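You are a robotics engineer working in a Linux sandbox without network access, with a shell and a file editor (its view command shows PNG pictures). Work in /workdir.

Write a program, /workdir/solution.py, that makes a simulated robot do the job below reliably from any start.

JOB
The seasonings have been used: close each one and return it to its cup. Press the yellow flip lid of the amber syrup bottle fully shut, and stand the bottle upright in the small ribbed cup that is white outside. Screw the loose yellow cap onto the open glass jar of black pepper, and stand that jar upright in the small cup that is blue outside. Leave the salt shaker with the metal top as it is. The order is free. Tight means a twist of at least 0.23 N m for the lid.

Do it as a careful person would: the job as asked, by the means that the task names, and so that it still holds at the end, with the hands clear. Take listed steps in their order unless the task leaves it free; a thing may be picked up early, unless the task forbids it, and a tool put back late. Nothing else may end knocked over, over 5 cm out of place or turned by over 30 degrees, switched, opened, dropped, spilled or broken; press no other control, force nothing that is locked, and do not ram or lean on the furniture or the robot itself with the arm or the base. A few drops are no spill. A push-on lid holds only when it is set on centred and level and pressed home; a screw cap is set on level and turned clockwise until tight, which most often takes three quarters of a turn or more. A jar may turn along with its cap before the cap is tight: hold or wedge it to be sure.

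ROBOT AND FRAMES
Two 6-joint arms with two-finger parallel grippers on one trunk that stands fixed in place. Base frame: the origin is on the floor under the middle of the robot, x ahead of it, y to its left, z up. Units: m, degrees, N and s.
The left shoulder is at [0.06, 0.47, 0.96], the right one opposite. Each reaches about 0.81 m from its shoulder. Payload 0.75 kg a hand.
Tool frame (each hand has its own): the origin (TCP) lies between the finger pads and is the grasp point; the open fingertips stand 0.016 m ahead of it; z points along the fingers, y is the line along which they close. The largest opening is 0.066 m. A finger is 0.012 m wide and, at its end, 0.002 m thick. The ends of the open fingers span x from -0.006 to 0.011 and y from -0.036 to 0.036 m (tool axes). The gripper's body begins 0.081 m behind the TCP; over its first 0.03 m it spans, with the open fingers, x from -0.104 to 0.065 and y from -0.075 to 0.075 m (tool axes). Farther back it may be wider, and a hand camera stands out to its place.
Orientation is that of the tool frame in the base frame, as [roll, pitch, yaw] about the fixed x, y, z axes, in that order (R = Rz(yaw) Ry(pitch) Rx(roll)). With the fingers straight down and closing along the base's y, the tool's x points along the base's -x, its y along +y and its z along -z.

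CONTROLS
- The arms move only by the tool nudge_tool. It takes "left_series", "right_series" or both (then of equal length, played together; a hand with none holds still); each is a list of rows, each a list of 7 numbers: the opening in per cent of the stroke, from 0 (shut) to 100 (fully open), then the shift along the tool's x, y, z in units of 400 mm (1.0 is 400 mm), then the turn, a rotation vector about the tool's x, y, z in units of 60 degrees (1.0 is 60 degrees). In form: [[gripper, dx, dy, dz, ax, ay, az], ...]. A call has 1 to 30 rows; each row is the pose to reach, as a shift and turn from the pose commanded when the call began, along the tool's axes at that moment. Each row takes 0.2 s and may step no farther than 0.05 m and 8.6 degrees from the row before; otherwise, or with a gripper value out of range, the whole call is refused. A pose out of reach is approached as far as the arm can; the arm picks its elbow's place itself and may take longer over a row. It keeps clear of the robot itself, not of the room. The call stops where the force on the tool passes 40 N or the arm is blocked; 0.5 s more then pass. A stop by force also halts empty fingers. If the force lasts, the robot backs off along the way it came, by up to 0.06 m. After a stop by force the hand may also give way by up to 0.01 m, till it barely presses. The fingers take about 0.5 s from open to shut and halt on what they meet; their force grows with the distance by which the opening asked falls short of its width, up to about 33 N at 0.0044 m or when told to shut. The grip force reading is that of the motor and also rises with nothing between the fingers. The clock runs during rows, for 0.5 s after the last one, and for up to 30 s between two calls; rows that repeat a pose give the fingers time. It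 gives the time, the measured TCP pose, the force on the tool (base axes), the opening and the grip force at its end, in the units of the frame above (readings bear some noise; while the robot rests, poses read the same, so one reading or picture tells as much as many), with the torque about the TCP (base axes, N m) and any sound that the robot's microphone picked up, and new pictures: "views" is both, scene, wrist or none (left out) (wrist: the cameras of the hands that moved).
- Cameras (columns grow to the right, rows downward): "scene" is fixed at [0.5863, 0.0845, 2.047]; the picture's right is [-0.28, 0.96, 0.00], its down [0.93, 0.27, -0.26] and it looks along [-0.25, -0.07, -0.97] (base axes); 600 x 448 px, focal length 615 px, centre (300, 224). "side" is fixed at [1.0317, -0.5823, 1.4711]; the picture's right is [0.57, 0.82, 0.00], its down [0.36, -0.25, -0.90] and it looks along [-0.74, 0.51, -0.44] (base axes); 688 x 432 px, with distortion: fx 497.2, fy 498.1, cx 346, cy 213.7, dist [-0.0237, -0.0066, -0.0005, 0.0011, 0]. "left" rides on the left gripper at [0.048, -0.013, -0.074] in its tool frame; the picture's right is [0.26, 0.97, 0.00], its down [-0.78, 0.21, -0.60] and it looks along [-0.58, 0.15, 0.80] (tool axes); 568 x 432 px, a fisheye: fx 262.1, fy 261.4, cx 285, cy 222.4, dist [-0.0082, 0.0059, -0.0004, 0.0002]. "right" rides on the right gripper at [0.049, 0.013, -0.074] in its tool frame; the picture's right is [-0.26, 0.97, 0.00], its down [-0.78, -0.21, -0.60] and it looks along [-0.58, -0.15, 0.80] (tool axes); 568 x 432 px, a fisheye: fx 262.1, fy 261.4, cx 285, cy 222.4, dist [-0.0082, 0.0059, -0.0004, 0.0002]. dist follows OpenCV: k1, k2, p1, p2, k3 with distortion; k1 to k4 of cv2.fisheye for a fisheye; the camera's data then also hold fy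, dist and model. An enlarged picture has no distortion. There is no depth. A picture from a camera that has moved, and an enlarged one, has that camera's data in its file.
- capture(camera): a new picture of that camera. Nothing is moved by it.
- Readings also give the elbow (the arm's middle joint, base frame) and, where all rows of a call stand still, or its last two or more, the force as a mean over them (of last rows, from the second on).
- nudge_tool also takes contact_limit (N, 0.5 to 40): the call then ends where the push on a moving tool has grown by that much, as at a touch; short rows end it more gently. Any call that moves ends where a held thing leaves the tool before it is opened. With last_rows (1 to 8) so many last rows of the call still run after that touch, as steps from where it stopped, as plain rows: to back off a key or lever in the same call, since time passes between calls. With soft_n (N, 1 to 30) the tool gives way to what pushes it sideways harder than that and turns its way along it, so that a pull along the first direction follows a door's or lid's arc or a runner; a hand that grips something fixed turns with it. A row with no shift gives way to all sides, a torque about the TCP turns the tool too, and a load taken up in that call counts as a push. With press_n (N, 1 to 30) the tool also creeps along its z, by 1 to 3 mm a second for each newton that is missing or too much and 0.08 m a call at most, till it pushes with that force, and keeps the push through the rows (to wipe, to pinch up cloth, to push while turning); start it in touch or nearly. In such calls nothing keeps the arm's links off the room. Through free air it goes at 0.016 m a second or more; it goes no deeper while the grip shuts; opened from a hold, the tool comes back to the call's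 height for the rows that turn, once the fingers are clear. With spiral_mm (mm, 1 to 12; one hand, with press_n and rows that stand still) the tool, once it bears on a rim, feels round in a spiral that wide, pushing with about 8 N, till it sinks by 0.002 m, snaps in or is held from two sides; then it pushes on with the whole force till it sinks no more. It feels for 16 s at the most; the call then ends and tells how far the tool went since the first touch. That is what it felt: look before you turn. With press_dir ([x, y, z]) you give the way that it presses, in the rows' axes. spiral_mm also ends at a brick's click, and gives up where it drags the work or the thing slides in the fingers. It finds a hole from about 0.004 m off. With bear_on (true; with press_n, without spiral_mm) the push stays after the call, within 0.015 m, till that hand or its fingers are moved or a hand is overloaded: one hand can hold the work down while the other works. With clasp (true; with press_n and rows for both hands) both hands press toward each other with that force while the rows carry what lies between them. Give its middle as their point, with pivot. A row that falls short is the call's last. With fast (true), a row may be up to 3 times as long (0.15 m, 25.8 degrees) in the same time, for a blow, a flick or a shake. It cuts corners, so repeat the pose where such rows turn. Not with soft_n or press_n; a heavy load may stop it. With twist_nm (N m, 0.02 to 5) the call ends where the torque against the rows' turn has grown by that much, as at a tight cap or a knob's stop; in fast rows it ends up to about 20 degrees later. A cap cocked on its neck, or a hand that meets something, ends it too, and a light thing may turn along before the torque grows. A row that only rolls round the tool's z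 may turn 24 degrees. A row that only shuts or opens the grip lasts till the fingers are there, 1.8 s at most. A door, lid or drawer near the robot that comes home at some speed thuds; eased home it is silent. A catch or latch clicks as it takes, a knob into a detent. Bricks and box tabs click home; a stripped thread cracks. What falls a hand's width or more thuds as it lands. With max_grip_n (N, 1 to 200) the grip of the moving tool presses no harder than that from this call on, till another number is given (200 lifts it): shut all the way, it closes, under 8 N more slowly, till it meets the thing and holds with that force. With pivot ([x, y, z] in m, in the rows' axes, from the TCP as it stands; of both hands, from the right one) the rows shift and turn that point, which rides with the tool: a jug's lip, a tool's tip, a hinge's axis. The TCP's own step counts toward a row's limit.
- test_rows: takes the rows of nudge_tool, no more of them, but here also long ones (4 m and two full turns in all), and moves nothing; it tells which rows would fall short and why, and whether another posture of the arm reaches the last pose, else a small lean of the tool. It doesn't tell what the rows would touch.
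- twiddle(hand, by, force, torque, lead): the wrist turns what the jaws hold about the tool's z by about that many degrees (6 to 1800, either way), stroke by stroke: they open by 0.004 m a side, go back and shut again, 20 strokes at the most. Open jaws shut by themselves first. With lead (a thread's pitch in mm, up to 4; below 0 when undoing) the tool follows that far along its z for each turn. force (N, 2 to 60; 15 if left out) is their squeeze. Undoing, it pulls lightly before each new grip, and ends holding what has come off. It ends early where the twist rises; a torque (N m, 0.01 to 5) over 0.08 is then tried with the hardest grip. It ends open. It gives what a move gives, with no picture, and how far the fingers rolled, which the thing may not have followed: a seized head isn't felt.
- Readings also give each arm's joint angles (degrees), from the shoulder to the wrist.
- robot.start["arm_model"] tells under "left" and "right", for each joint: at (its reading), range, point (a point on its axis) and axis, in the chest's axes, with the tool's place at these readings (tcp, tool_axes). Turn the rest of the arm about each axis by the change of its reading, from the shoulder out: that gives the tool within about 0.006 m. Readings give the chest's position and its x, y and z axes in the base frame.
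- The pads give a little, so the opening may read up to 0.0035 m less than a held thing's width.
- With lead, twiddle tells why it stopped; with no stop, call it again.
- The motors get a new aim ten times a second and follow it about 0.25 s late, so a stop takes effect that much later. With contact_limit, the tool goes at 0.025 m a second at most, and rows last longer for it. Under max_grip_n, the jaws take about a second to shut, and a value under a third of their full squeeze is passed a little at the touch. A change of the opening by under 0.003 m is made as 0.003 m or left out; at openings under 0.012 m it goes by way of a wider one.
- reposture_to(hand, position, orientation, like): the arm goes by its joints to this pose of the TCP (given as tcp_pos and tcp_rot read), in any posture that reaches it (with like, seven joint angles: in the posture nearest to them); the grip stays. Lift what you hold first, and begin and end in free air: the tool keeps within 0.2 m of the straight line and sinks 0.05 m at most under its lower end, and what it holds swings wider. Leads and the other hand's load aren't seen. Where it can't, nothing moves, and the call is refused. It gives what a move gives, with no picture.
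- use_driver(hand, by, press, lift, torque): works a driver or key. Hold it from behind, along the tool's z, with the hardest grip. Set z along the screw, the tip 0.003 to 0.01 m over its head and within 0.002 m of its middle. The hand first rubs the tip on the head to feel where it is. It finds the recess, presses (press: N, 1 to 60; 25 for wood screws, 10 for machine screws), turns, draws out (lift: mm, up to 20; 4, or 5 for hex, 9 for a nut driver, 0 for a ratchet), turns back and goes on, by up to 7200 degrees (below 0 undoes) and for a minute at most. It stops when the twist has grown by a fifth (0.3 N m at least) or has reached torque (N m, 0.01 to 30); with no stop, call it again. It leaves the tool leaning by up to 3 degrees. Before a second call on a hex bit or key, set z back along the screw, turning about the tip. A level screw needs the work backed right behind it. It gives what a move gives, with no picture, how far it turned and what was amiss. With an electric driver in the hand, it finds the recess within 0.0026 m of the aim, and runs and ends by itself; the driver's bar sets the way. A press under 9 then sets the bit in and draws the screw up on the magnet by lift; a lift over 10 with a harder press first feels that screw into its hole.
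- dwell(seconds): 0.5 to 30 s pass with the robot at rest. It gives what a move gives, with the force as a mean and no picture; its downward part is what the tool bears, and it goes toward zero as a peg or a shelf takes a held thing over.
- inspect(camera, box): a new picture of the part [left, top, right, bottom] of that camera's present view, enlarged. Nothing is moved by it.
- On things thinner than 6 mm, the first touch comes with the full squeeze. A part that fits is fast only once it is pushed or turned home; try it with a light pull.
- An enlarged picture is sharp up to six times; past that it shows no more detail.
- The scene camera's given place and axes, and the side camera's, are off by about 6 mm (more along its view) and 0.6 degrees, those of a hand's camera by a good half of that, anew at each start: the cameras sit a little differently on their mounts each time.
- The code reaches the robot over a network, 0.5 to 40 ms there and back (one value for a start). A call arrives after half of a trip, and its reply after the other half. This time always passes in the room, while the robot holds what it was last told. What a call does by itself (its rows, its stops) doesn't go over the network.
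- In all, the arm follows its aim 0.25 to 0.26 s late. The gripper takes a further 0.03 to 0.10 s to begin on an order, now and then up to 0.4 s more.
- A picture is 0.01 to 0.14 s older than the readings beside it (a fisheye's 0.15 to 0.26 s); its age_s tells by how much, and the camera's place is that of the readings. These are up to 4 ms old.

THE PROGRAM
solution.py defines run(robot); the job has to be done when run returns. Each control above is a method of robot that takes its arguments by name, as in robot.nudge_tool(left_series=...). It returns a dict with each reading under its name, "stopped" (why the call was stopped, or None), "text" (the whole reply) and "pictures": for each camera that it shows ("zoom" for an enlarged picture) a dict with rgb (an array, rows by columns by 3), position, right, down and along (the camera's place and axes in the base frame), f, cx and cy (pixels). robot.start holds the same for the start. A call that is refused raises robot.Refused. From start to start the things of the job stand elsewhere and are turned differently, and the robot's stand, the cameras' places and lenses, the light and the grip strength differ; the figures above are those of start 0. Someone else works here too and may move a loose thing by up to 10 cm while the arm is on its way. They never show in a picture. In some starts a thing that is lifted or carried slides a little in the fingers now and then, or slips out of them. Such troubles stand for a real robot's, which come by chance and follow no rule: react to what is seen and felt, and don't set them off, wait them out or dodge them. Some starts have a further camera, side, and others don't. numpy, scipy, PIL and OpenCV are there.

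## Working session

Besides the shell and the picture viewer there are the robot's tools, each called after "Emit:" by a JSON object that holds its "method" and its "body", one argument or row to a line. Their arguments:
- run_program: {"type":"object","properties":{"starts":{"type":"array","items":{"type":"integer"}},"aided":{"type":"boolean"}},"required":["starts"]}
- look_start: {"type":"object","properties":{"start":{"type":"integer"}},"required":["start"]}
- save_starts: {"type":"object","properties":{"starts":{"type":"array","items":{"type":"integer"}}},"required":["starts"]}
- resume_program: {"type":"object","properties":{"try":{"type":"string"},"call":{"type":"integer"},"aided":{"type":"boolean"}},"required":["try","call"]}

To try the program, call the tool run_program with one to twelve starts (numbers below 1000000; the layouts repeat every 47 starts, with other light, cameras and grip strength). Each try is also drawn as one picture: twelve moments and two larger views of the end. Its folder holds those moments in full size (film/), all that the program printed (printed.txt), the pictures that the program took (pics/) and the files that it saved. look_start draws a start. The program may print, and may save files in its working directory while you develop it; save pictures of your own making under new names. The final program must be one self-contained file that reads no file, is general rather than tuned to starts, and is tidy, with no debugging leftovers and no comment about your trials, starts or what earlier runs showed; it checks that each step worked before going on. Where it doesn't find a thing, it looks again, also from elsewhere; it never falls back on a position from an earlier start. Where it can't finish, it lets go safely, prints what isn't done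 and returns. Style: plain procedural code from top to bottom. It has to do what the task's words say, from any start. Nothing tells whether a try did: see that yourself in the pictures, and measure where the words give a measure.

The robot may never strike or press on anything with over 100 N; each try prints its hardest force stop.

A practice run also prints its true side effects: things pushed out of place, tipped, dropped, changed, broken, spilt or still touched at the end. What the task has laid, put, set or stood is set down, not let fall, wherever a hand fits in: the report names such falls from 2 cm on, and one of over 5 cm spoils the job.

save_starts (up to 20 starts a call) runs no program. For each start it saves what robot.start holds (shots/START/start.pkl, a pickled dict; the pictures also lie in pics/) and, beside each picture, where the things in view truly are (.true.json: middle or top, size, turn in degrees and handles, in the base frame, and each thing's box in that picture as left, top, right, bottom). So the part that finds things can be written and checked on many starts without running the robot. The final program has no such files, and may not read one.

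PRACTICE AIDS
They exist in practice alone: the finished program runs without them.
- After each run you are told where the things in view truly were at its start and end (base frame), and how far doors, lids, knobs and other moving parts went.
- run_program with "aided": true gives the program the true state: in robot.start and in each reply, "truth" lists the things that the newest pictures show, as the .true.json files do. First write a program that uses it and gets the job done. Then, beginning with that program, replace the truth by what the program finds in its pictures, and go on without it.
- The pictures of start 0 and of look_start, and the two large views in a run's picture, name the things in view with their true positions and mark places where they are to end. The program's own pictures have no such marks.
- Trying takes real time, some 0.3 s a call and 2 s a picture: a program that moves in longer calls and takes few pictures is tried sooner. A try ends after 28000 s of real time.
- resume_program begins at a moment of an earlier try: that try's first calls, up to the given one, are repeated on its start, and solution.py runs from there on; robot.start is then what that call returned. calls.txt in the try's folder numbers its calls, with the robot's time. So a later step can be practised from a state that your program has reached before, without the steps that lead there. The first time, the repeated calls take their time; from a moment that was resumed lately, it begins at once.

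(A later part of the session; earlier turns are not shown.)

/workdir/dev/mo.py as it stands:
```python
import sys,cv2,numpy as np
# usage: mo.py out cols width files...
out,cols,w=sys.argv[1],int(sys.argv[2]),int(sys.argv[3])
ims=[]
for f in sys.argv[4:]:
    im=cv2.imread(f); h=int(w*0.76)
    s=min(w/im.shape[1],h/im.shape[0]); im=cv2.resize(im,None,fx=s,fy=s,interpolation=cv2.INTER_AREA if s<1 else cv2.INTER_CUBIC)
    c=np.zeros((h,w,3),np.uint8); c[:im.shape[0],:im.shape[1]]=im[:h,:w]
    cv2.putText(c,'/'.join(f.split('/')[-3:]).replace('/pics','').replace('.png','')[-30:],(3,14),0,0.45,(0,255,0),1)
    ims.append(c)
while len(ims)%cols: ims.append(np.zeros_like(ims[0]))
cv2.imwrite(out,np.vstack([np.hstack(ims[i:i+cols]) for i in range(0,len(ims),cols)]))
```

```bash
cd /workdir; cat src/d_task.py src/e_lid.py src/h_run.py
```

```text
# ---------------------------------------------------------------- finding the things

# Places above the counter to look from, for the left hand: the tool's position, its heading and its tilt.
LOOKOUTS = [((0.37, 0.36, 1.19), -10, 20), ((0.36, 0.21, 1.19), -50, 30), ((0.34, 0.13, 1.19), -22, 27)]
FURTHER_LOOKOUTS = [((0.36, 0.54, 1.19), 5, 20), ((0.47, 0.40, 1.19), -25, 28), ((0.46, 0.24, 1.19), -35, 36),
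                    ((0.38, 0.07, 1.19), -45, 40)]


def forget(name):
    world['lost'].add(name)
    for rider in riders(name):
        del world['things'][rider]


def identify(views):
    """Find the things in these pictures, first those with a telling colour; forget those that are gone."""
    for view in views:
        observe(view)
    close = [view for view in views if view['camera'] in SIDE]
    for name in BULK:
        if name in world['things'] and not world['things'][name]['parent'] and name not in world['done']:
            if sum(name in view['found'] for view in views) < sum(name in view['missed'] for view in views):
                forget(name)
    for name in ('bottle', 'cap', 'blue cup', 'white cup', 'jar', 'shaker'):
        if name not in world['things'] and not (name == 'cap' and 'cap on' in world['done']) and detect(close, name):
            for view in views:
                observe(view)


def look_from(lookouts):
    views = []
    for hand, side in SIDE.items():
        for position, heading, tilt in lookouts:
            travel(hand, hand_pose(np.multiply(position, (1, side, 1)), side * heading * DEG, tilt * DEG), 0.04)
            views.append(shoot(hand))
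        travel(hand, HOME)
    return views


def look_on(hand, place):
    """Look at a place with a free hand, from as near as it can come; give what the picture shows."""
    around, options = surroundings(hand), []
    around['other'] = around['other'][0], around['other'][1] + 0.04
    for distance in np.arange(0.15, 0.5, 0.05):
        for heading in bearing(hand, place) + np.array([-30, 0, 30]) * DEG:
            pose = hand_pose((*(place - distance * turn(2, heading)[:, 0])[:2], 1.18), heading, 20 * DEG)
            options.append((strain(hand, [pose], around) + 10 * distance, pose))
    travel(hand, *cheapest(options, f'the {hand} hand has nowhere to look from'))
    return look(hand)


def counter_edge(views):
    """How far ahead the counter surely begins: at the straight edge that the views show, else at the nearest thing."""
    nearest = min((place_of(name)[0] - BULK[name][0][0] for name in BULK if name in world['things']), default=0.5)
    ahead = np.arange(0.23, max(nearest, 0.23) + 0.01, 0.002)
    lines = np.stack(np.meshgrid(ahead, np.arange(-0.6, 0.6, 0.01), COUNTER, indexing='ij'), -1)[:, :, 0]
    total = weight = 0
    for view in views:
        points = apply(inverse(camera_pose(view, world['x'])), lines)
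        places, distances = pixels(view, points), np.linalg.norm(points, axis=2)
        along = np.gradient(places, axis=1)
        layer = np.rint(np.arctan2(along[..., 0], -along[..., 1]) * 16 / np.pi).astype(int) % 16
        seen = (sample(view['robot'], places) > distances) & (points[..., 2] > 0.3 * distances)
        scores = (sample(view['edges'], places, layer) * seen).sum(1) / np.maximum(seen.sum(1), 1)
        shown = ramp(seen.sum(1), 10, 30)
        total, weight = total + maximum_filter1d(scores, 5) * shown, weight + shown
    scores = total / np.maximum(weight, 1.5)
    return ahead[scores > 0.85 * scores.max()].max() if scores.max() > 0.4 else nearest


def survey():
    """Look the counter over with all cameras, and again from elsewhere if a thing is not found."""
    for hand in SIDE:
        travel(hand, HOME)
    scene = observe(shoot('scene'))
    for name in ('bottle', 'cap', 'blue cup'):
        if name not in world['things'] and not world['done']:
            detect([scene], name)
    views = [scene]
    for lookouts in (LOOKOUTS, FURTHER_LOOKOUTS):
        views += look_from(lookouts)
        identify(views)
        if all(name in world['things'] for name in BULK):
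            break
    world['edge'] = counter_edge(views)


def confirm(camera, name, planned):
    """Make sure in a new picture that a thing is still about where the plan has it."""
    if not set(riders(name)) & set(look(camera)):
        raise Trouble(f'the {name} is not where it was')
    if np.linalg.norm(place_of(name) - planned[:3, 3]) > 0.015:
        raise Trouble(f'the {name} has moved')


def least_cost(options):
    return min((option[0] for option in options), default=np.inf)


def cheapest(options, complaint):
    cost, *choice = min(options, key=lambda option: option[0], default=(np.inf,))
    if cost == np.inf:
        raise Trouble(complaint)
    return choice


# ---------------------------------------------------------------- the flip lid

def lid_opening():
    return -untwist(inverse(pose_of('bottle')) @ pose_of('lid'))[3]


def lid_stroke(rotation):
    """Poses in which the shut fingers push the lid down, and how far the fingertip has to stand off it."""
    edges = finger(1, 0, FINGER)
    edges = np.vstack([np.linspace(edges[i], edges[j], 24) for i, j in ((1, 9), (3, 11), (0, 4), (2, 6))])
    edges = np.r_[edges, edges * (1, -1, 1)] @ rotation.T
    tip = rotation @ (0.006, 0, 0.0168)
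    poses, worst = [], 0
    for opening in np.linspace(lid_opening() + 12 * DEG, 0, 13):
        lid = pose_of('bottle') @ lid_pose(opening)
        position = apply(lid, (0, -0.027, 0.0095)) - tip
        x, y, z = apply(inverse(lid), edges + position).T
        off = np.max(0.0095 - z[np.hypot(x, y + 0.0195) < 0.021])
        poses.append(frame(position + off * lid[:3, 2], rotation))
        worst = max(worst, off)
    return poses, worst


def shutting():
    """The ways of shutting the lid: their cost, the hand and its rotation."""
    options = []
    for hand in SIDE:
        around = dict(surroundings(hand, ('bottle', 'lid'), alone=True), opening=0)
        for tilt in range(10, 81, 10):
            for swing in range(-60, 61, 20):
                rotation = hand_pose(UP, bearing(hand, place_of('bottle')) + swing * DEG, tilt * DEG)[:3, :3]
                poses, off = lid_stroke(rotation)
                cost = strain(hand, [shifted(poses[0], 0.035 * UP), *poses[::4], shifted(poses[-1], -0.02 * UP)], around)
                options.append((cost + off / 0.01 + tilt / 60 + abs(swing) / 60, hand, rotation))
    return options


def measure_lid(hand):
    """How far the lid stands open in a new picture."""
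    del world['things']['lid']
    view, scores = observe(shoot(hand)), {}
    for opening in np.arange(0, 151, 10) * DEG:
        put_thing('lid', lid_pose(opening), spread(0.0002, (2, 0.1, 0.1)), 'bottle')
        scores[opening] = search(view, 'lid', world['x'], world['P'])[0]
    put_thing('lid', lid_pose(max(scores, key=scores.get)), spread(0.0002, (4, 0.1, 0.1)), 'bottle')
    if 'lid' not in observe(view)['found']:
        raise Trouble('the bottle is not where it was')
    return lid_opening()


def shut_lid():
    need('bottle')
    if least_cost(shutting()) == np.inf:
        move_to('bottle', free_places('bottle', 0.05)[:20])
    hand, rotation = cheapest(shutting(), 'neither hand reaches the lid')
    planned = pose_of('bottle')
    travel(hand, shifted(lid_stroke(rotation)[0][0], 0.035 * UP), 0.015)
    confirm(hand, 'bottle', planned)
    set_grip(hand, 0)
    settle(hand, shifted(lid_stroke(rotation)[0][0], 0.02 * UP), 0.003)
    confirm(hand, 'bottle', planned)
    poses = lid_stroke(rotation)[0]
    settle(hand, poses[0], 0.003)
    heard = glide(hand, *poses[1:], step=0.004)
    for force in (8, 14, 20):
        heard += press(hand, force, 8)['text']
        if 'click' in heard:
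            break
    settle(hand, shifted(poses[-1], 0.025 * UP), 0.008)
    set_grip(hand, STROKE)
    loosen('bottle', spread((0.002, 0.002, 0), (0, 0, 2)))
    if measure_lid(hand) > (8 if 'click' in heard else 3) * DEG:
        raise Trouble('the lid has not shut')
    put_thing('lid', lid_pose(0), spread(0.0002, 0.1), 'bottle')


# ---------------------------------------------------------------- the job

def park(hand, name):
    """Stand what a hand still holds where it is, or else at the nearest free place."""
    if place_of(name)[2] < COUNTER + CUP_FLOOR + 0.004:
        return release(hand, name, COUNTER)
    for place in free_places(name, 0.04, place_of(name))[:60]:
        if leaving(hand, name, place, LOW)[0] < 3:
            return set_down(hand, name, place)
    raise Trouble(f'there is no place to put the {name}')


def free_hands():
    """Put down whatever is held, and withdraw both arms."""
    for hand in SIDE:
        for name in [name for name, thing in world['things'].items() if thing['parent'] == hand]:
            if fits(hand, name):
                park(hand, name)
            else:
                forget(name)
        set_grip(hand, STROKE)
        if clearance(hand, true_joints(hand), surroundings(hand)) < 0.01:
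            back_off(hand, 'cap')
        travel(hand, HOME)


# Each step with its name, what it does and what it has to follow.
STEPS = [('lid', shut_lid, None),
         ('bottle', lambda: stow('bottle'), 'lid'),
         ('cap on', put_cap_on, None),
         ('cap', screw_cap, 'cap on'),
         ('jar', lambda: stow('jar'), 'cap')]
UNDONE = {'lid': "the bottle's lid is not shut", 'bottle': 'the bottle is not in the white cup',
          'cap': "the jar's cap is not tight", 'jar': 'the jar is not in the blue cup'}


def run(robot):
    begin(robot)
    failures, ready = {name: 0 for name, _, _ in STEPS}, False
    while True:
        open_steps = [(name, step) for name, step, after in STEPS
                      if name not in world['done'] and failures[name] < 4 and (after is None or after in world['done'])]
        if not open_steps:
            break
        name, step = open_steps[0]
        try:
            if not ready:
                free_hands()
                survey()
                ready = True
            step()
            world['done'].add(name)
        except (Trouble, robot.Refused) as trouble:
            print(f'Starting afresh: {trouble}')
            failures[name] += 1
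            ready = False
    try:
        free_hands()
    except (Trouble, robot.Refused) as trouble:
        print(f'Cannot withdraw: {trouble}')
    for name, complaint in UNDONE.items():
        if name not in world['done']:
            print(f'Not done: {complaint}')
```

```bash
cd /workdir; cat src/f_carry.py src/g_cap.py
```

```text
# ---------------------------------------------------------------- picking and placing

# The height at which each thing is gripped, its width there, and how far the hand backs off to be clear of it.
GRIPS = {'bottle': (0.159, 0.039, 0.055), 'jar': (0.059, 0.042, 0.055), 'cap': (0.012, 0.038, 0.038)}
# How far each thing may hang askew between the pads (degrees).
ASKEW = {'bottle': 5, 'jar': 1, 'cap': 0.5}
# The squeeze under which a thing that is held by its top swings freely (N).
LIGHT_GRIP = {'bottle': 9, 'jar': 4}
# How high things are carried above the counter, and how high above its floor they come over a cup.
LOW, OVER = 0.02, 0.066
# A place that both hands reach well.
MIDDLE = np.array([0.42, 0, COUNTER])


def backed(pose, distance):
    return pose @ frame((0, 0, -distance))


def back_off(hand, name):
    set_grip(hand, STROKE)
    settle(hand, backed(pose_of(hand), GRIPS[name][2]), 0.008)


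def grip_pose(name, place, heading, tilt):
    """The pose of a hand that grips a thing which stands at this place."""
    return hand_pose(place + GRIPS[name][0] * UP, heading, tilt) @ frame(-PAD * (name != 'cap', 1, 1))


def room_for(hand, *names):
    """The surroundings of an empty, open hand that is to work on these things."""
    spare = [rider for name in names for rider in riders(name)]
    return dict(surroundings(hand, spare, alone=True), opening=STROKE, load=(), elbow=(85 if 'bottle' in names else 65) * DEG)


def stance(hand, name, place, tilt, height, around):
    """The cost and heading of the best way to grip a thing at a place, to lift it and to back off from it."""
    best = np.inf, 0
    for swing in sorted(np.arange(-90, 91, 15) * DEG, key=abs):
        if abs(swing) < best[0]:
            heading = bearing(hand, place) + swing
            pose = grip_pose(name, place, heading, tilt)
            best = min(best, (strain(hand, [pose, backed(pose, GRIPS[name][2]), shifted(pose, height * UP)], around) + abs(swing), heading))
    return best


def carrying(name, start, goal, height):
    """The ways of carrying a thing from place to place: their cost, the hand, its tilt and its heading at the pick."""
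    options = []
    for hand in SIDE:
        around = room_for(hand, name)
        for tilt in np.arange(0, 51 if name == 'cap' else 91, 10) * DEG:
            cost, heading = stance(hand, name, start, tilt, LOW, around)
            if cost < np.inf:
                cost += stance(hand, name, goal, tilt, height, around)[0] + abs(tilt - (name != 'cap') * 30 * DEG)
                options.append((cost, hand, tilt, heading))
    return options


def aim_at(name, heading, tilt):
    """The pose of a hand that grips a thing as it now stands or lies."""
    return grip_pose(name, apply(pose_of(name), GRIPS[name][0] * UP) - GRIPS[name][0] * UP, heading, tilt)


def reach_round(hand, name, heading, tilt):
    """Bring the open fingers round a thing, guided by the hand's camera."""
    planned = pose_of(name)
    travel(hand, backed(aim_at(name, heading, tilt), GRIPS[name][2]))
    for back, within in ((0.025, 0.004), (0, 0.002)):
        confirm(hand, name, planned)
        settle(hand, backed(aim_at(name, heading, tilt), back), within)
    confirm(hand, name, planned)


def fits(hand, name):
    return abs(width_of(hand) - GRIPS[name][1]) < 0.006


def clamp(hand, name):
    set_grip(hand, 0, rest=6, bearing_down=0.5)
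    if not fits(hand, name):
        raise Trouble(f'the fingers did not get the {name}')


def grasp(hand, name, heading, tilt):
    """Grip a thing and note how it sits in the fingers: still on its floor, but squared up between the pads."""
    reach_round(hand, name, heading, tilt)
    clamp(hand, name)
    standing = pose_of(name)
    put_thing(name, inverse(pose_of(hand)) @ standing, spread(0.002, 4), hand)
    ahead = unit(np.cross(pose_of(hand)[:3, 1], UP))
    constrain(lambda x: np.array([pose_of(name, x)[:3, 2] @ ahead, pose_of(name, x)[2, 3] - standing[2, 3]]), (0.2 * DEG, 0.0003))
    centre(hand, name)


def centre(hand, name):
    """Tell the filter that a held thing lies midway between the fingers and square to them."""
    def off_centre(x):
        held = inverse(pose_of(hand, x)) @ pose_of(name, x)
        return np.array([apply(held, GRIPS[name][0] * UP)[1], held[1, 2]])
    constrain(off_centre, (0.0003, ASKEW[name] * DEG))


def standing_pose(hand, name, place, heading):
    """The pose of a hand in which what it holds stands upright at a place."""
    held = inverse(pose_of(hand)) @ pose_of(name)
    up = held[:3, 2]
    left = unit((0, 1, 0) - up * up[1])
    rotation = turn(2, heading) @ np.array([np.cross(left, up), left, up])
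    return frame(place - rotation @ held[:3, 3], rotation)


def measure_hold(hand, name):
    """Measure anew how a thing sits in the fingers, where it may have slid or swung; give what the camera shows."""
    view = take_up(shoot(hand))
    x, covariance, best = world['x'], world['P'], (-1,)
    for doubt, handicap in ((spread(0.001, ASKEW[name] / 5), 0), (spread(0.005, ASKEW[name] / 5), 0.06), (spread(0.005, 5), 0.12)):
        world['x'], world['P'] = x, covariance.copy()
        loosen(name, doubt)
        centre(hand, name)
        score = search(view, name, world['x'], world['P'])[0] - handicap
        best = max(best, (score, world['x'], world['P']), key=lambda trial: trial[0])
    world['x'], world['P'] = best[1:]
    return look(hand, view)


def check_hold(hand, name):
    found = measure_hold(hand, name) if fits(hand, name) else {}
    if name not in found:
        raise Trouble(f'the {name} has slipped')
    return found


def lift(hand, name, level):
    settle(hand, shifted(pose_of(hand), (level - place_of(name)[2]) * UP), 0.003)


def pick(name, options):
    """Pick a thing up in the best of these ways; give the hand."""
    hand, tilt, heading = cheapest(options, f'neither hand can carry the {name}')
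    travel(OTHER[hand], HOME)
    grasp(hand, name, heading, tilt)
    loosen(hand + ' joints', np.full(6, 0.15 * DEG))
    loosen(name, spread(0.0005, ASKEW[name] / 3))
    lift(hand, name, place_of(name)[2] + LOW)
    check_hold(hand, name)
    return hand


def leaving(hand, name, place, height, *spare):
    """The cost and heading of the best way to stand a held thing at a place."""
    tilt = np.arcsin(np.clip(-pose_of(hand)[:3, 0] @ pose_of(name)[:3, 2], -1, 1))
    return stance(hand, name, place, tilt, height, room_for(hand, name, *spare))


def hover(hand, name, place, height, *spare):
    """Bring a held thing upright to this height above a place; give the hand's heading."""
    heading, = cheapest([leaving(hand, name, place, height, *spare)], f'the {name} cannot be brought to its place')
    travel(hand, standing_pose(hand, name, place + height * UP, heading), 0.02)
    return heading


def release(hand, name, floor):
    """Open the fingers and back off from a thing that stands at this height."""
    pose = pose_of(name)
    stand(name, frame((*pose[:2, 3], floor), turn(2, np.arctan2(pose[1, 0], pose[0, 0]))), 0.004)
    back_off(hand, name)


def lower(hand, name, place, heading):
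    """Lower a held thing straight onto a place until something bears it; tell whether it got down."""
    glide(hand, standing_pose(hand, name, place + 0.005 * UP, heading), step=0.004)
    for force in (3, 3, 3, 4, 5, 6):
        height = place_of(name)[2]
        press(hand, force)
        if height - place_of(name)[2] < 0.001 and height < place[2] + 0.003:
            break
    return abs(place_of(name)[2] - place[2]) < 0.007


def free_places(name, gap, near=MIDDLE):
    """Places on the counter where a thing would stand this far from all others, the nearest to a point first."""
    x, y, radius, _ = cylinders(None, riders(name)).T
    places = [np.array([ahead, aside, COUNTER]) for ahead in np.arange(world['edge'] + 0.04, 0.62, 0.02)
              for aside in np.arange(-0.44, 0.45, 0.02)]
    places.sort(key=lambda place: apart(place, near))
    return [place for place in places if np.min(np.hypot(x - place[0], y - place[1]) - radius) > BULK[name][0][0] + gap]


def set_down(hand, name, place):
    """Stand a held thing on the counter."""
    heading = hover(hand, name, place, LOW)
    measure_hold(hand, name)
    look('scene')
    if not any(np.linalg.norm(free - place) < 0.015 for free in free_places(name, 0.01)):
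        raise Trouble(f'the place for the {name} is taken')
    settle(hand, standing_pose(hand, name, place + 0.015 * UP, heading), 0.004)
    if not lower(hand, name, place, heading):
        raise Trouble(f'the {name} does not come to stand')
    release(hand, name, COUNTER)
    confirm(hand, name, pose_of(name))


def move_to(name, places):
    """Carry a thing to the first of these places that a hand can take it to; tell whether there is one."""
    for place in places:
        options = carrying(name, place_of(name), place, LOW)
        if least_cost(options) < np.inf:
            hand = pick(name, options)
            set_down(hand, name, place)
            travel(hand, HOME)
            return True
    return False


def approach(hand, name, goal):
    """Carry a held thing low over the counter, where it cannot fall far, and raise it only next to its goal."""
    for place in free_places(name, 0.02, goal + 0.03 * unit((place_of(name) - goal) * (1, 1, 0)))[:30]:
        if apart(place, goal) < apart(place_of(name), goal) - 0.06 and leaving(hand, name, place, goal[2] - COUNTER)[0] < 3:
            hover(hand, name, place, LOW)
            check_hold(hand, name)
            look('scene')
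            return lift(hand, name, goal[2])


def floor_of(cup):
    return place_of(cup) + CUP_FLOOR * UP


def in_cup(name):
    return CUP_OF[name] in world['things'] and apart(place_of(name), place_of(CUP_OF[name])) < 0.03


def raising(name, top, place, heading, tilt):
    """The arc on which a hand raises the top of a fallen thing until the thing hangs just above a place."""
    start = aim_at(top, heading, tilt)
    height = (inverse(pose_of(name)) @ pose_of(top))[2, 3] + 0.008
    way = grip_pose(top, place + height * UP, heading, tilt)[:3, 3] - start[:3, 3]
    return [shifted(start, way * (1 - np.cos(angle), 1 - np.cos(angle), np.sin(angle))) for angle in np.linspace(0, 90 * DEG, 7)]


def stand_up(name):
    """Stand a fallen thing up: held lightly by its top, it swings upright between the pads."""
    top = 'cap' if name == 'jar' and 'cap on' in world['done'] else name
    heel = apply(pose_of(name), heel_of(name))
    places = [floor_of(CUP_OF[name])] if heel[2] > COUNTER + CUP_FLOOR / 2 else free_places(name, 0.025, heel)[:80:2]
    along, options = np.arctan2(pose_of(name)[1, 2], pose_of(name)[0, 2]), []
    for hand in SIDE:
        around = dict(room_for(hand, name), elbow=60 * DEG)
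        for heading, steepest in ((along, 30), (along + np.pi, 50)):
            for tilt in np.arange(0, steepest + 1, 10) * DEG:
                start = backed(aim_at(top, heading, tilt), GRIPS[top][2])
                for place in places if strain(hand, [start], around) < np.inf else ():
                    cost = strain(hand, [start, *raising(name, top, place, heading, tilt)[::3]], around)
                    options.append((cost + 25 * apart(place, heel), hand, heading, tilt, place))
    hand, heading, tilt, place = cheapest(options, f'neither hand can stand the {name} up')
    reach_round(hand, top, heading, tilt)
    arc = raising(name, top, place, heading, tilt)
    try:
        limit_grip(hand, LIGHT_GRIP[name])
        clamp(hand, top)
        glide(hand, *arc[1:], step=0.005, rest=4)
        press(hand, 3, 8)
    finally:
        limit_grip(hand, 200)
    below = apply(pose_of(hand), PAD) * (1, 1, 0) + place * UP
    stand(name, frame(below, turn(2, along + np.pi / 2)))
    back_off(hand, top)
    confirm(hand, name, pose_of(name))
    travel(hand, HOME)


def need(*names):
    """Make sure that these things are known and upright."""
    look('scene')
    for name in names:
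        if name not in world['things']:
            raise Trouble(f'the {name} cannot be found')
        if name in LIGHT_GRIP and lean_of(name) > 10 * DEG:
            stand_up(name)


def lower_into_cup(hand, name, cup):
    """Centre a held thing over its cup and lower it; tell whether it got down."""
    planned, watching = place_of(cup), False
    heading = hover(hand, name, floor_of(cup), OVER)
    for _ in range(3):
        seen = {**check_hold(hand, name), **look('scene')}
        if cup not in seen:
            seen, watching = look(OTHER[hand]) if watching else look_on(OTHER[hand], planned), True
        if cup not in seen:
            raise Trouble(f'the {cup} is not where it was')
        if apart(place_of(cup), planned) > 0.015:
            return False
        if place_of(name)[2] < floor_of(cup)[2] + 0.058 and apart(place_of(name), place_of(cup)) < 0.002:
            break
        settle(hand, standing_pose(hand, name, floor_of(cup) + 0.052 * UP, heading), 0.0015)
    if lower(hand, name, floor_of(cup), heading):
        return True
    lift(hand, name, floor_of(cup)[2] + OVER)
    loosen(cup, spread((0.005, 0.005, 0), 0))
    return False


def stow(name):
    """Stand a thing in its cup, by way of the middle of the counter if neither hand reaches both well."""
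    cup = CUP_OF[name]
    need(name, cup)
    if in_cup(name):
        return
    direct = least_cost(carrying(name, place_of(name), floor_of(cup), OVER))
    move_to(name, (place for place in free_places(name, 0.04)[:12 * (direct > 3)]
                   if least_cost(carrying(name, place_of(name), place, LOW))
                   + least_cost(carrying(name, place, floor_of(cup), OVER)) + 1.5 < direct))
    hand = pick(name, carrying(name, place_of(name), floor_of(cup), OVER))
    approach(hand, name, floor_of(cup) + OVER * UP)
    if not any(lower_into_cup(hand, name, cup) for _ in range(4)):
        raise Trouble(f'the {name} does not go into its cup')
    release(hand, name, floor_of(cup)[2])
    confirm(hand, name, pose_of(name))
    for each in (hand, OTHER[hand]):
        travel(each, HOME)
    look('scene')
    if not in_cup(name):
        raise Trouble(f'the {name} is not in its cup')


# ---------------------------------------------------------------- the screw cap

# One hand holds the jar from the side while the other turns the cap from above, a stroke at a time.
HOLD_TILT, SWEEP = 80 * DEG, 120 * DEG
SNUG, TIGHT = 0.2, 0.42


def holding(hand, place):
    """The cost and heading of the best way to hold the jar at a place."""
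    return stance(hand, 'jar', place, HOLD_TILT, 0, room_for(hand, 'jar', 'cap'))


def turning(hand, place, held_from):
    """The cost and first heading of the best stroke on which the hand's camera stays off the holding hand."""
    around, options = room_for(hand, 'jar', 'cap'), []
    for heading in held_from + np.arange(-10, 131, 20) * DEG:
        poses = [grip_pose('cap', place + SEAT * UP, heading - back, 0) for back in np.linspace(0, SWEEP, 5)]
        cost = strain(hand, [backed(poses[0], GRIPS['cap'][2])] + poses, around)
        options.append((cost + abs(wrap(heading - SWEEP / 2 - bearing(hand, place))) / 2, heading))
    return min(options)


def capping(hand, start, place):
    """The ways for a hand to carry the cap from its start onto the jar, if that stood at this place."""
    options = []
    for tilt in np.arange(0, 41, 10) * DEG:
        cost, heading = stance(hand, 'cap', start, tilt, LOW, room_for(hand, 'cap'))
        if cost < np.inf:
            cost += stance(hand, 'cap', place + SEAT * UP, tilt, 0.045, room_for(hand, 'cap', 'jar'))[0]
            options.append((cost + 3 * tilt, hand, tilt, heading))
    return options


def work_cost(hand, place):
    """How ill a place for the jar suits, if this hand is to turn the cap."""
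    if apart(place, shoulder(hand)) > 0.56:
        return np.inf
    cost, held_from = holding(OTHER[hand], place)
    if cost < np.inf:
        cost += turning(hand, place, held_from)[0]
    if cost < np.inf and 'cap on' not in world['done']:
        cost += min(least_cost(capping(hand, place_of('cap'), place)), 6)
    return cost


def place_jar():
    """See to it that the jar stands where both hands can work on it; give the hand that is to turn the cap."""
    need('jar', 'cap')
    staying = min(work_cost(hand, place_of('jar')) for hand in SIDE)
    places = free_places('jar', 0.035)
    costs = [min(work_cost(hand, place) for hand in SIDE) if abs(place[1]) < 0.3 else np.inf for place in places]
    move_to('jar', [places[index] for index in np.argsort(costs)[:8] if costs[index] + 1.5 < staying])
    return cheapest([(work_cost(hand, place_of('jar')), hand) for hand in SIDE], 'there is no room to cap the jar')[0]


def hold_jar(hand):
    if world['things']['jar']['parent'] != hand:
        heading, = cheapest([holding(hand, place_of('jar'))], f'the {hand} hand cannot hold the jar')
        grasp(hand, 'jar', heading, HOLD_TILT)


def cap_on_jar():
    """Where the cap is as seen from the jar's foot."""
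    return (inverse(pose_of('jar')) @ pose_of('cap'))[:3, 3]


def put_cap_on():
    hand = place_jar()
    holder = OTHER[hand]
    direct = least_cost(capping(hand, place_of('cap'), place_of('jar')))
    move_to('cap', (place for place in free_places('cap', 0.04)[:200 * (direct > 6)]
                    if least_cost(capping(hand, place, place_of('jar'))) < 4))
    pick('cap', capping(hand, place_of('cap'), place_of('jar')))
    approach(hand, 'cap', place_of('jar') + (SEAT + 0.045) * UP)
    heading = hover(hand, 'cap', place_of('jar') + SEAT * UP, 0.045, 'jar')
    check_hold(hand, 'cap')
    hold_jar(holder)
    for _ in range(3):
        for height, within in ((0.02, 0.004), (0.01, 0.002), (0.005, 0.001)):
            settle(hand, standing_pose(hand, 'cap', apply(pose_of('jar'), (RIM + height) * UP), heading), within)
            check_hold(hand, 'cap')
            look(holder)
        glide(hand, standing_pose(hand, 'cap', apply(pose_of('jar'), (RIM - 0.004) * UP), heading), step=0.002)
        press(hand, 3)
        for options in ({}, {'spiral_mm': 3}):
            if cap_on_jar()[2] > SEAT + 0.003:
                press(hand, 4, **options)
        check_hold(hand, 'cap')
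        look(holder)
        if cap_on_jar()[2] < SEAT + 0.005 and np.linalg.norm(cap_on_jar()[:2]) < 0.005:
            put_thing('cap', frame(SEAT * UP), spread((0.0005, 0.0005, 0.002), 1), 'jar')
            back_off(hand, 'cap')
            confirm(holder, 'cap', pose_of('cap'))
            return
    raise Trouble('the cap does not go onto the jar')


def tighten(hand):
    """Wind the gripped cap on by small steps; tell whether the twist got well past tight."""
    for _ in range(20):
        twist_now = nudge(hand, [np.array([0, 0, 0, 0, 0, 2.5 * DEG])] * 3)[hand + '_moment'][2]
        if twist_now > TIGHT:
            return True
    return False


def screw_cap():
    """Turn the cap clockwise, stroke by stroke, until it is snug, and then tighten it."""
    holder = world['things']['jar']['parent'] or OTHER[place_jar()]
    hand = OTHER[holder]
    hold_jar(holder)
    held_from = np.arctan2(pose_of(holder)[1, 2], pose_of(holder)[0, 2])
    heading, = cheapest([turning(hand, place_of('jar'), held_from)], f'the {hand} hand cannot turn the cap')
    reach_round(hand, 'cap', heading, 0)
    wound, snug, tight = true_joints(hand)[5], False, False
    for _ in range(12):
        clamp(hand, 'cap')
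        tight = snug and tighten(hand)
        if tight:
            break
        if not snug:
            reply = press(hand, 3, 20, SWEEP, twist_nm=SNUG)
        snug = not snug and ('torque' in (reply['stopped'] or '') or reply[hand + '_moment'][2] > SNUG)
        set_grip(hand, 0.054)
        joints = true_joints(hand)
        play(hand, joint_steps(joints, np.r_[joints[:5], wound], 0.03))
        confirm(hand, 'cap', pose_of('cap'))
        settle(hand, grip_pose('cap', place_of('cap'), heading, 0), 0.002)
    back_off(hand, 'cap')
    loosen('cap', spread((0, 0, 0.002), 2))
    confirm(holder, 'cap', pose_of('cap'))
    if not tight:
        raise Trouble('the cap does not get tight')
    travel(hand, HOME)
    release(holder, 'jar', COUNTER)
    confirm(holder, 'jar', pose_of('jar'))
    travel(holder, HOME)
```

```bash
cd /workdir; cat dev/harness.py; cat dev/ed.py; cat dev/pr.sh; cat dev/brief.py; cat dev/replay.py; cat dev/t18.py; cat dev/t14.py; ls runs; ls /tmp/holds | head -20; ls /tmp/holds | wc -l; df -h /workdir | tail -1
```

```text
"""Development wrapper: logs calls, draws overlays, keeps checkpoints."""
import sys,pickle,time,traceback,os,copy
sys.path.insert(0,'/workdir/dev')
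import numpy as np,cv2
import sol
from sol import *
from off import draw,true_poses,NAMES
np.set_printoptions(precision=1,suppress=True,linewidth=220)
H={'n':0,'T':{},'log':[],'f':None,'pic':0}
def say(*a):
    print('[%d]'%H['n'],*a,file=H['f'],flush=True)
def fmt(v,k=1,p=1): return '('+' '.join('%.*f'%(p,a*k) for a in v)+')'
class Spy:
    def __init__(s,r): s._r=r; s.start=r.start; s.Refused=r.Refused
    def __getattr__(s,k):
        f=getattr(s._r,k)
        def g(**a):
            r=f(**a); H['n']+=1
            if 'truth' in r: H['truth']=r['truth']; true_poses(r['truth'],H['T'])
            H['log'].append((k,a,{x:y for x,y in r.items() if x not in('truth',)}))
            if 'left_tcp_pos' in r:
                sol.world['reading']=r
                h=a.get('hand') or ('left' if 'left_series' in a else 'right')
                o=' '.join(f'{x}={y}' for x,y in a.items() if 'series' not in x and x not in('hand','press_dir'))
                P=sol.pose_of(h); head=r['text'].split('\n'); extra=[l for l in head if not l.startswith(('left','right','chest','time','taken'))]
                say(k[:5],h[0],len(a.get(h+'_series',[])),o or '',fmt(P[:3,3],1000),'F',fmt(r[h+'_ft_force'],1,0),'Mz',r[h+'_moment'][2],'j6 %d'%r[h+'_joint angles'][-1],'w%.1f'%(1000*r[h+'_gripper_width']),' | '.join(e for e in extra if not e.startswith('stopped:')).replace('the commanded pose is now the measured one','')[:300])
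            return r
        return g
def errors(names=None):
    out=''
    for n in names or sol.world['things']:
        if n in H['T'] and not sol.world['things'][n]['parent']:
            e=(sol.place_of(n)-H['T'][n][:3,3])*1000; out+=' %s%s'%(n[:2],fmt(e[:2]))
    return out
MID={'bottle':0.083,'jar':0.05,'cap':0.009}
def held_errors():
    if 'truth' not in H: return ''
    W=sol.world['things']; L=H['truth']['things'] if isinstance(H['truth'],dict) else H['truth']
    off=[(sol.place_of(n)-H['T'][n][:3,3])[:2] for n in W if n in H['T'] and not W[n]['parent']]
    off=np.r_[np.median(off,0),0] if off else np.zeros(3); out=''
    for t in L:
        n=NAMES.get(t['name'])
        if n in MID and n in W and 'centre' in t and (W[n]['parent'] or t.get('tilt',0)>1):
            P=sol.pose_of(n); out+=' HELD %s%s tilt %.0f/%d'%(n,fmt(apply(P,MID[n]*UP)-t['centre']-off,1000,0),np.arccos(min(1,P[2,2]))/DEG,t.get('tilt',0))
    return out
_observe=sol.observe; _detect=sol.detect; _make=sol.make_view
def make_view(c,p):
    v=_make(c,p); v['n']=H['n']; return v
_search=sol.search; _track=sol.track; _stand=sol.stand; N=[]
def search(v,name,x,P,**k):
    r=_search(v,name,x,P,**k)
    if r[1]>0.25: N.append(f'{name} {r[0]:.2f}/{r[1]:.1f}')
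    return r
def track(v,names):
    N.clear(); r=_track(v,names); v.setdefault('tries',[]).append((sum(r[0].values()),list(N))); return r
def stand(name,pose,*a):
    N.append(f'\n      ?{name}@{pose[0, 3]:.3f},{pose[1, 3]:.3f},{np.arccos(min(pose[2,2],1))/DEG:.0f}'); return _stand(name,pose,*a)
sol.search=search; sol.track=track; sol.stand=stand
def observe(v):
    v['tries']=[]; _observe(v); notes=max(v['tries'],key=lambda t:t[0])[1]
    say('LOOK',v['n'],v['camera'],' '.join(notes).replace(' cup','').replace('0.','.'),'| err',errors(),held_errors())
    cv2.imwrite(H.get('dir','.')+'/o_%03d_%s.jpg'%(v['n'],v['camera']),draw(v,v['found']))
    return v
def detect(views,name,*a,**k):
    N.clear(); t=time.time(); r=_detect(views,name,*a,**k)
    say('DETECT',name,r,errors([name]) if r else '','%.1fs'%(time.time()-t),' '.join(N).replace(' '+name+' ',' ').replace('0.','.')); return r
sol.observe=observe; sol.detect=detect; sol.make_view=make_view
def checkpoint(tag):
    pickle.dump((H['n'],{k:v for k,v in sol.world.items() if k!='robot'},H['T']),open('cp_%s.pkl'%tag,'wb')); say('CHECKPOINT',tag)
def restore(robot,path):
    H['n'],w,H['T']=pickle.load(open(path,'rb')); sol.world.update({'lost':set(),**w},robot=robot,reading=robot.start)
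def go(robot,f):
    __import__('shutil').copy('/workdir/dev/sol.py','sol.py'); H['f']=open('log.txt','w'); spy=Spy(robot); H['log'].append(('start',{},robot.start))
    if 'truth' in robot.start: true_poses(robot.start['truth'],H['T'])
    sol.print=lambda *a:(print(*a),say('PRINT',*a))
    try: f(spy)
    except Exception: traceback.print_exc(limit=-3,file=sys.stdout); say(traceback.format_exc())
    pickle.dump((H['log'],H['T']),open('log.pkl','wb')); H['f'].close()
def offline(run,tag):
    """Load a checkpoint with the reading that went with it."""
    import types
    L,T=pickle.load(open(f'/workdir/runs/{run}/log.pkl','rb'))
    H['f']=sys.stdout; H['n'],w,H['T']=pickle.load(open(f'/workdir/runs/{run}/cp_{tag}.pkl','rb'))
    sol.world.update(w); return L

def tru(name):
    L=H['truth']['things'] if isinstance(H['truth'],dict) else H['truth']
    t=[t for t in L if NAMES.get(t['name'])==name and 'centre' in t]
    return (fmt(t[0]['centre'],1000,0)+' yaw %d tilt %d'%(t[0].get('yaw',0),t[0].get('tilt',0))) if t else '-'
def rep(*names):
    for n in names:
        P=sol.pose_of(n); say('  EST',n,fmt(apply(P,(0,0,{'bottle':0.083,'jar':0.05,'cap':0.009}.get(n,0.023))),1000),'up',fmt(P[:2,2],1/DEG),'TRUE',tru(n))

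def traced(module,name):
    f=getattr(module,name)
    def g(*a,**k):
        say('>>',name,*[x if isinstance(x,str) else '%.0f'%(x/DEG) for x in a if isinstance(x,(str,float))]); r=f(*a,**k)
        if name in('measure_lid',): say('   =',r/DEG)
        return r
    setattr(module,name,g)
for _n in ('survey','free_hands','grasp','hover','lower','release','set_down','measure_lid','park','reach_round','move_to','stand_up','look_on'): traced(sol,_n)
def _step(name,f):
    def g():
        say('STEP',name); checkpoint('%s_%d'%(name.replace(' ',''),H['n'])); f()
    return g
sol.STEPS[:]=[(n,_step(n,f),a) for n,f,a in sol.STEPS]
def sub(p,*pairs):
    p='/workdir/src/'+p; s=open(p).read()
    for a,b in pairs:
        if isinstance(a,tuple):
            i=s.index(a[0]); a=s[i:s.index(a[1],i+1) if a[1] else None]
        assert a in s,(p,a); s=s.replace(a,b)
    open(p,'w').write(s)
#!/bin/bash
cd /workdir; date
for d in runs/$1_*; do p=$(cat $d/printed.txt | tr '\n' ';' | cut -c1-400); [ -n "$p" ] && echo "== $d: $p"; done
python dev/q10.py runs/$1_* | grep -v "missing \[\] {} \[\]" | cut -c1-300; grep -c look_on runs/$1_*/log.txt | grep -v ':0'; python dev/q9.py runs/$1_*
import sys,re,glob
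# brief view of logs: steps, troubles, sounds, stops
for d in sys.argv[1:]:
    print('==',d.split('/')[-1]); last=''
    out=[]
    for l in open(d+'/log.txt'):
        l=l.rstrip()
        if re.search(r'STEP|PRINT|heard|stopped|Error|File "|>> (grasp|park|move_to)|   =',l):
            out.append(re.sub(r' +',' ',re.sub(r'F \(.*?\) ','',l))[:170].replace('stopped in row','stop').replace('the torque grew by the amount asked','torque').replace('>> ','').replace('STEP ','#'))
    print(' ; '.join(out))
"""Replays a logged run with its own code and dumps the state at every hold or lid measurement."""
import sys,pickle,importlib.util,os
def replay(d):
    spec=importlib.util.spec_from_file_location('old',d+'/sol.py'); S=importlib.util.module_from_spec(spec); spec.loader.exec_module(S)
    L,_=pickle.load(open(d+'/log.pkl','rb')); n=[0]
    class R:
        start=L[0][2]; Refused=KeyError
        def __getattr__(s,k):
            def g(**a):
                n[0]+=1; assert L[n[0]][0]==k,(n,k); return L[n[0]][2]
            return g
    def hook(name):
        f=getattr(S,name)
        def g(*a):
            pickle.dump((a,{k:v for k,v in S.world.items() if k!='robot'},L[n[0]+1][2]),open('/tmp/holds/%s_%s_%03d.pkl'%(name,os.path.basename(d),n[0]+1),'wb')); return f(*a)
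        setattr(S,name,g)
    hook('measure_hold'); hook('measure_lid'); S.print=lambda *a:None
    try: S.run(R())
    except AssertionError as e: print(d,'diverged',e)
for d in sys.argv[1:]: replay(d)
import sys,glob,pickle; sys.path.insert(0,'/workdir/dev')
import sol
from sol import *
for f in sorted(glob.glob('/tmp/holds/measure_hold*')):
    if not any(k in f for k in sys.argv[1:]): continue
    (hand,name),w,r=pickle.load(open(f,'rb')); world.update(w)
    view=take_up(make_view(hand,r['pictures'][hand])); x,P=world['x'],world['P']; out=[]
    for slide,doubt in ((0,spread(0.001,ASKEW[name]/5)),(0,spread(0.005,ASKEW[name]/5)),(0,spread(0.005,5)),*[(s,spread(0.003,2)) for s in (0.012,0.024,0.036)]):
        world['x'],world['P']=x.copy(),P.copy(); world['x'][BLOCK[name].start+2]-=slide
        loosen(name,doubt); centre(hand,name); X,C=world['x'],world['P']; o=[]
        for part in riders(name)[::-1]:
            if part=='lid': continue
            s,sh,X2,C2=search(view,part,X,C,telling(part)); o.append('%.2f/%.1f'%(s,sh))
            if s>CONVINCING[part]: X,C=X2,C2
        out.append('+'.join(o)+'@%d'%(1000*(x-X)[BLOCK[name].start+2]))
    print(f[-11:-4],name[:3],'%.0f'%(1000*width_of(hand)),'  '.join(out).replace('0.','.'))
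import sys,time; sys.path.insert(0,'/workdir/dev')
import harness,sol,pickle
from sol import *
L=harness.offline('030_start15','lying_192'); harness.H['dir']='/tmp'
print(len(L))
views=[]; world['reading']=L[0][2]
forget('jar')
for k,a,r in L:
    if 'left_tcp_pos' in r: world['reading']=r
    if k=='capture': views.append(sol.make_view(a['camera'],r['pictures'][a['camera']])); views[-1]['n']=len(views)
identify(views[:7])
print(pose_of('jar').round(3)); print(apply(pose_of('jar'),0.05*UP))
for v in views[7:]: sol.observe(v)
print(apply(pose_of('jar'),0.05*UP)); print(harness.H['T']['jar'][:3,3])
004_start0
005_start0
006_start0
006_start37
006_start5
007_start0
007_start24
007_start47
007_start6
008_start0
008_start12
008_start16
008_start3
008_start31
008_start6
009_start0
009_start31
010_start0
011_start1
012_start0
013_start0
014_start0
015_start0
016_start0
017_start0
018_start0
019_start0
020_start0
021_start0
022_start0
022_start31
022_start40
023_start0
023_start15
023_start31
023_start41
024_start41
025_start41
026_start41
027_start41
028_start41
029_start12
029_start15
029_start23
029_start30
029_start4
029_start40
029_start41
029_start6
030_start15
031_start15
032_start60
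032_start61
032_start66
032_start67
033_start100
033_start101
033_start102
033_start103
033_start104
033_start105
033_start110
033_start95
033_start96
033_start97
033_start98
033_start99
034_start15
035_start111
035_start112
035_start115
035_start116
035_start118
035_start119
035_start120
035_start121
035_start122
035_start123
035_start126
035_start127
measure_hold_035_start111_045.pkl
measure_hold_035_start111_048.pkl
measure_hold_035_start111_057.pkl
measure_hold_035_start111_081.pkl
measure_hold_035_start111_083.pkl
measure_hold_035_start111_106.pkl
measure_hold_035_start111_108.pkl
measure_hold_035_start111_119.pkl
measure_hold_035_start111_122.pkl
measure_hold_035_start111_126.pkl
measure_hold_035_start111_132.pkl
measure_hold_035_start111_182.pkl
measure_hold_035_start111_184.pkl
measure_hold_035_start111_187.pkl
measure_hold_035_start111_189.pkl
measure_hold_035_start111_193.pkl
measure_hold_035_start111_198.pkl
measure_hold_035_start111_209.pkl
measure_hold_035_start112_044.pkl
measure_hold_035_start112_046.pkl
189
/dev/vda        252G  6.7G   75G   9% /
```

```bash
cd /workdir; sed -n '/STEP jar/,$p' runs/035_start111/log.txt | cut -c1-220 | head -70; cat runs/035_start111/printed.txt
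```

```text
[171] STEP jar
[171] CHECKPOINT jar_171
[172] LOOK 172 scene bottle .82/.4 lid .52/.8 blue .88/1.0 cap .94/1.0 jar .27/.3 white .79/.6 shaker .43/.6 | err  
[172] >> move_to jar
[172] >> grasp left jar -63 30
[172] >> reach_round left jar -63 30
[173] nudge l 22  (332.5 173.6 1029.5) F (1 -1 7) Mz -0.04 j6 -29 w65.9 
[174] LOOK 174 left left .95/1.0 bottle .67/.7 lid .77/.5 blue .72/1.0 cap .98/1.0 jar .58/.7 white .47/.6 | err  
[175] nudge l 6  (340.8 160.9 1003.5) F (0 0 7) Mz -0.05 j6 -30 w65.9 
[176] LOOK 176 left left .96/1.0 bottle .60/.6 lid .79/.5 blue .77/.7 cap .98/1.0 jar .56/.7 white .41/.5 | err  
[177] nudge l 6  (344.6 149.0 982.9) F (1 -0 7) Mz -0.11 j6 -30 w65.9 
[178] LOOK 178 left left .97/1.0 bottle .59/.5 lid .74/.5 blue .78/.6 cap .96/1.0 jar .49/.7 white .41/.5 | err  
[179] nudge l 7  (344.6 148.3 982.7) F (3 -2 6) Mz -0.07 j6 -31 w42.0 
[180] nudge l 5  (342.9 148.2 996.5) F (0 -1 -11) Mz 0.04 j6 -30 w42.0 
[181] nudge l 3  (344.3 147.8 1002.2) F (-5 4 -9) Mz 0.06 j6 -30 w42.0 
[182] LOOK 182 left left .93/.5 blue .77/.6 cap .91/.9 jar .53/.5 | err  
[182] >> hover left jar 4
[183] nudge l 20  (391.2 234.8 1059.4) F (-10 6 -3) Mz 0.01 j6 -3 w37.6 
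[184] LOOK 184 left left .89/.4 blue .06/.7 cap .58/.6 jar .33/.6 | err  
[184] DETECT blue cup True  0.3s 
      ?blue cup@.443,.278,0 .73/.8 
      ?blue cup@.443,.278,0 .73/.8
[185] LOOK 185 scene bottle .83/.4 lid .51/.8 white .79/.6 shaker .49/.6 | err  
[185] >> hover left jar 4
[186] nudge l 5  (443.7 276.3 1059.4) F (-14 4 -1) Mz 0.0 j6 -2 w37.6 
[187] LOOK 187 left left .89/.4 white .52/.4 blue .05/.6 cap .66/.6 jar .23/.6 | err  
[187] PRINT Starting afresh: the jar has slipped
[187] >> free_hands
[187] >> park left jar
[187] >> set_down left jar
[187] >> hover left jar 1
[188] nudge l 14  (361.4 208.3 1017.5) F (7 -13 25) Mz 0.12 j6 -1 w37.6 
[189] LOOK 189 left left .74/.3 blue .13/1.0 cap .44/.6 jar .45/.6 | err  
[189] DETECT blue cup True  0.3s 
      ?blue cup@.491,.327,0 .72/1.0 
      ?blue cup@.473,.242,0 .23/.8 
      ?blue cup@.491,.327,0 .72/1.0
[190] LOOK 190 scene bottle .83/.4 lid .50/.8 blue .84/1.0 white .77/.6 shaker .47/.6 | err  
[191] nudge l 7  (358.6 214.8 1016.5) F (-5 7 -3) Mz 0.01 j6 -1 w37.4 stops so far: 1, the hardest at 40 N | stopped in row 5 (left hand): the force on the tool passed its limit at 40 N (the readings are from after the s
[191] PRINT Starting afresh: the left arm was stopped: stopped in row 5 (left hand): the force on the tool passed its limit at 40 N (the readings are from after the stop); the commanded pose is now the measured one
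[191] >> free_hands
[191] >> park left jar
[191] >> set_down left jar
[191] >> hover left jar 1
[192] nudge l 4  (368.2 211.5 1016.5) F (-15 5 12) Mz 0.0 j6 -2 w37.4 stops so far: 1, the hardest at 40 N
[193] LOOK 193 left left .87/.4 blue .79/1.0 cap .53/.6 jar .47/.5 | err  
[194] LOOK 194 scene bottle .84/.4 lid .45/.7 blue .84/.9 white .79/.6 shaker .48/.6 | err  
[195] nudge l 5  (369.5 211.7 1015.7) F (-14 1 31) Mz 0.16 j6 -1 w37.4 stops so far: 1, the hardest at 40 N
[196] nudge l 5  (374.0 216.1 1014.2) F (1 -1 2) Mz 0.0 j6 -1 w38.0 stops so far: 2, the hardest at 40 N | stopped in row 4 (left hand): the force on the tool passed its limit at 40 N (the readings are from after the sto
[196] PRINT Starting afresh: the left arm was stopped: stopped in row 4 (left hand): the force on the tool passed its limit at 40 N (the readings are from after the stop); the commanded pose is now the measured one
[196] >> free_hands
[196] >> park left jar
[196] >> set_down left jar
[196] >> hover left jar 1
[197] nudge l 2  (372.0 217.3 1014.4) F (5 -5 13) Mz -0.04 j6 -2 w38.0 stops so far: 2, the hardest at 40 N
[198] LOOK 198 left left .94/.4 blue .75/1.0 cap .66/.6 jar .17/.5 | err  
[199] LOOK 199 scene bottle .84/.4 lid .45/.7 blue .84/.9 white .79/.6 shaker .46/.6 | err  
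[200] nudge l 3  (373.2 216.5 1014.2) F (-9 8 9) Mz 0.01 j6 -2 w37.8 stops so far: 2, the hardest at 40 N
[200] >> lower left jar -39
[201] nudge l 5  (375.8 213.1 1013.6) F (0 -2 33) Mz 0.13 j6 -2 w37.8 stops so far: 2, the hardest at 40 N
[202] nudge l 6 press_n=3 (372.6 215.3 1013.5) F (-7 6 9) Mz 0.06 j6 -2 w37.6 stops so far: 2, the hardest at 40 N
[203] nudge l 6 press_n=3 (372.4 215.4 1013.7) F (-7 7 10) Mz 0.0 j6 -2 w37.6 stops so far: 2, the hardest at 40 N
[204] nudge l 6 press_n=3 (372.3 215.5 1013.7) F (-6 6 9) Mz 0.04 j6 -2 w37.6 stops so far: 2, the hardest at 40 N
[205] nudge l 6 press_n=4 (372.2 215.5 1013.6) F (-8 6 9) Mz 0.06 j6 -2 w37.6 stops so far: 2, the hardest at 40 N
[206] nudge l 6 press_n=5 (372.2 215.5 1013.5) F (-4 5 11) Mz 0.08 j6 -2 w37.6 stops so far: 2, the hardest at 40 N
[207] nudge l 6 press_n=6 (372.2 215.4 1013.5) F (-4 3 12) Mz 0.02 j6 -2 w37.6 stops so far: 2, the hardest at 40 N
[207] PRINT Starting afresh: the jar does not come to stand
[207] >> free_hands
[207] >> park left jar
[207] >> set_down left jar
Starting afresh: the jar has slipped
Starting afresh: the left arm was stopped: stopped in row 5 (left hand): the force on the tool passed its limit at 40 N (the readings are from after the stop); the commanded pose is now the measured one
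Starting afresh: the left arm was stopped: stopped in row 4 (left hand): the force on the tool passed its limit at 40 N (the readings are from after the stop); the commanded pose is now the measured one
Starting afresh: the jar does not come to stand
Not done: the jar is not in the blue cup
```

```bash
cd /workdir; python dev/mo.py /tmp/a.png 4 450 runs/035_start111/o_18[2479]_*.jpg runs/035_start111/o_19*.jpg runs/035_start111/o_20*.jpg; ls runs/035_start111/o_18[2479]_*.jpg runs/035_start111/o_19*.jpg runs/035_start111/o_20*.jpg
```

```text
runs/035_start111/o_182_left.jpg
runs/035_start111/o_184_left.jpg
runs/035_start111/o_187_left.jpg
runs/035_start111/o_189_left.jpg
runs/035_start111/o_190_scene.jpg
runs/035_start111/o_193_left.jpg
runs/035_start111/o_194_scene.jpg
runs/035_start111/o_198_left.jpg
runs/035_start111/o_199_scene.jpg
runs/035_start111/o_209_left.jpg
```

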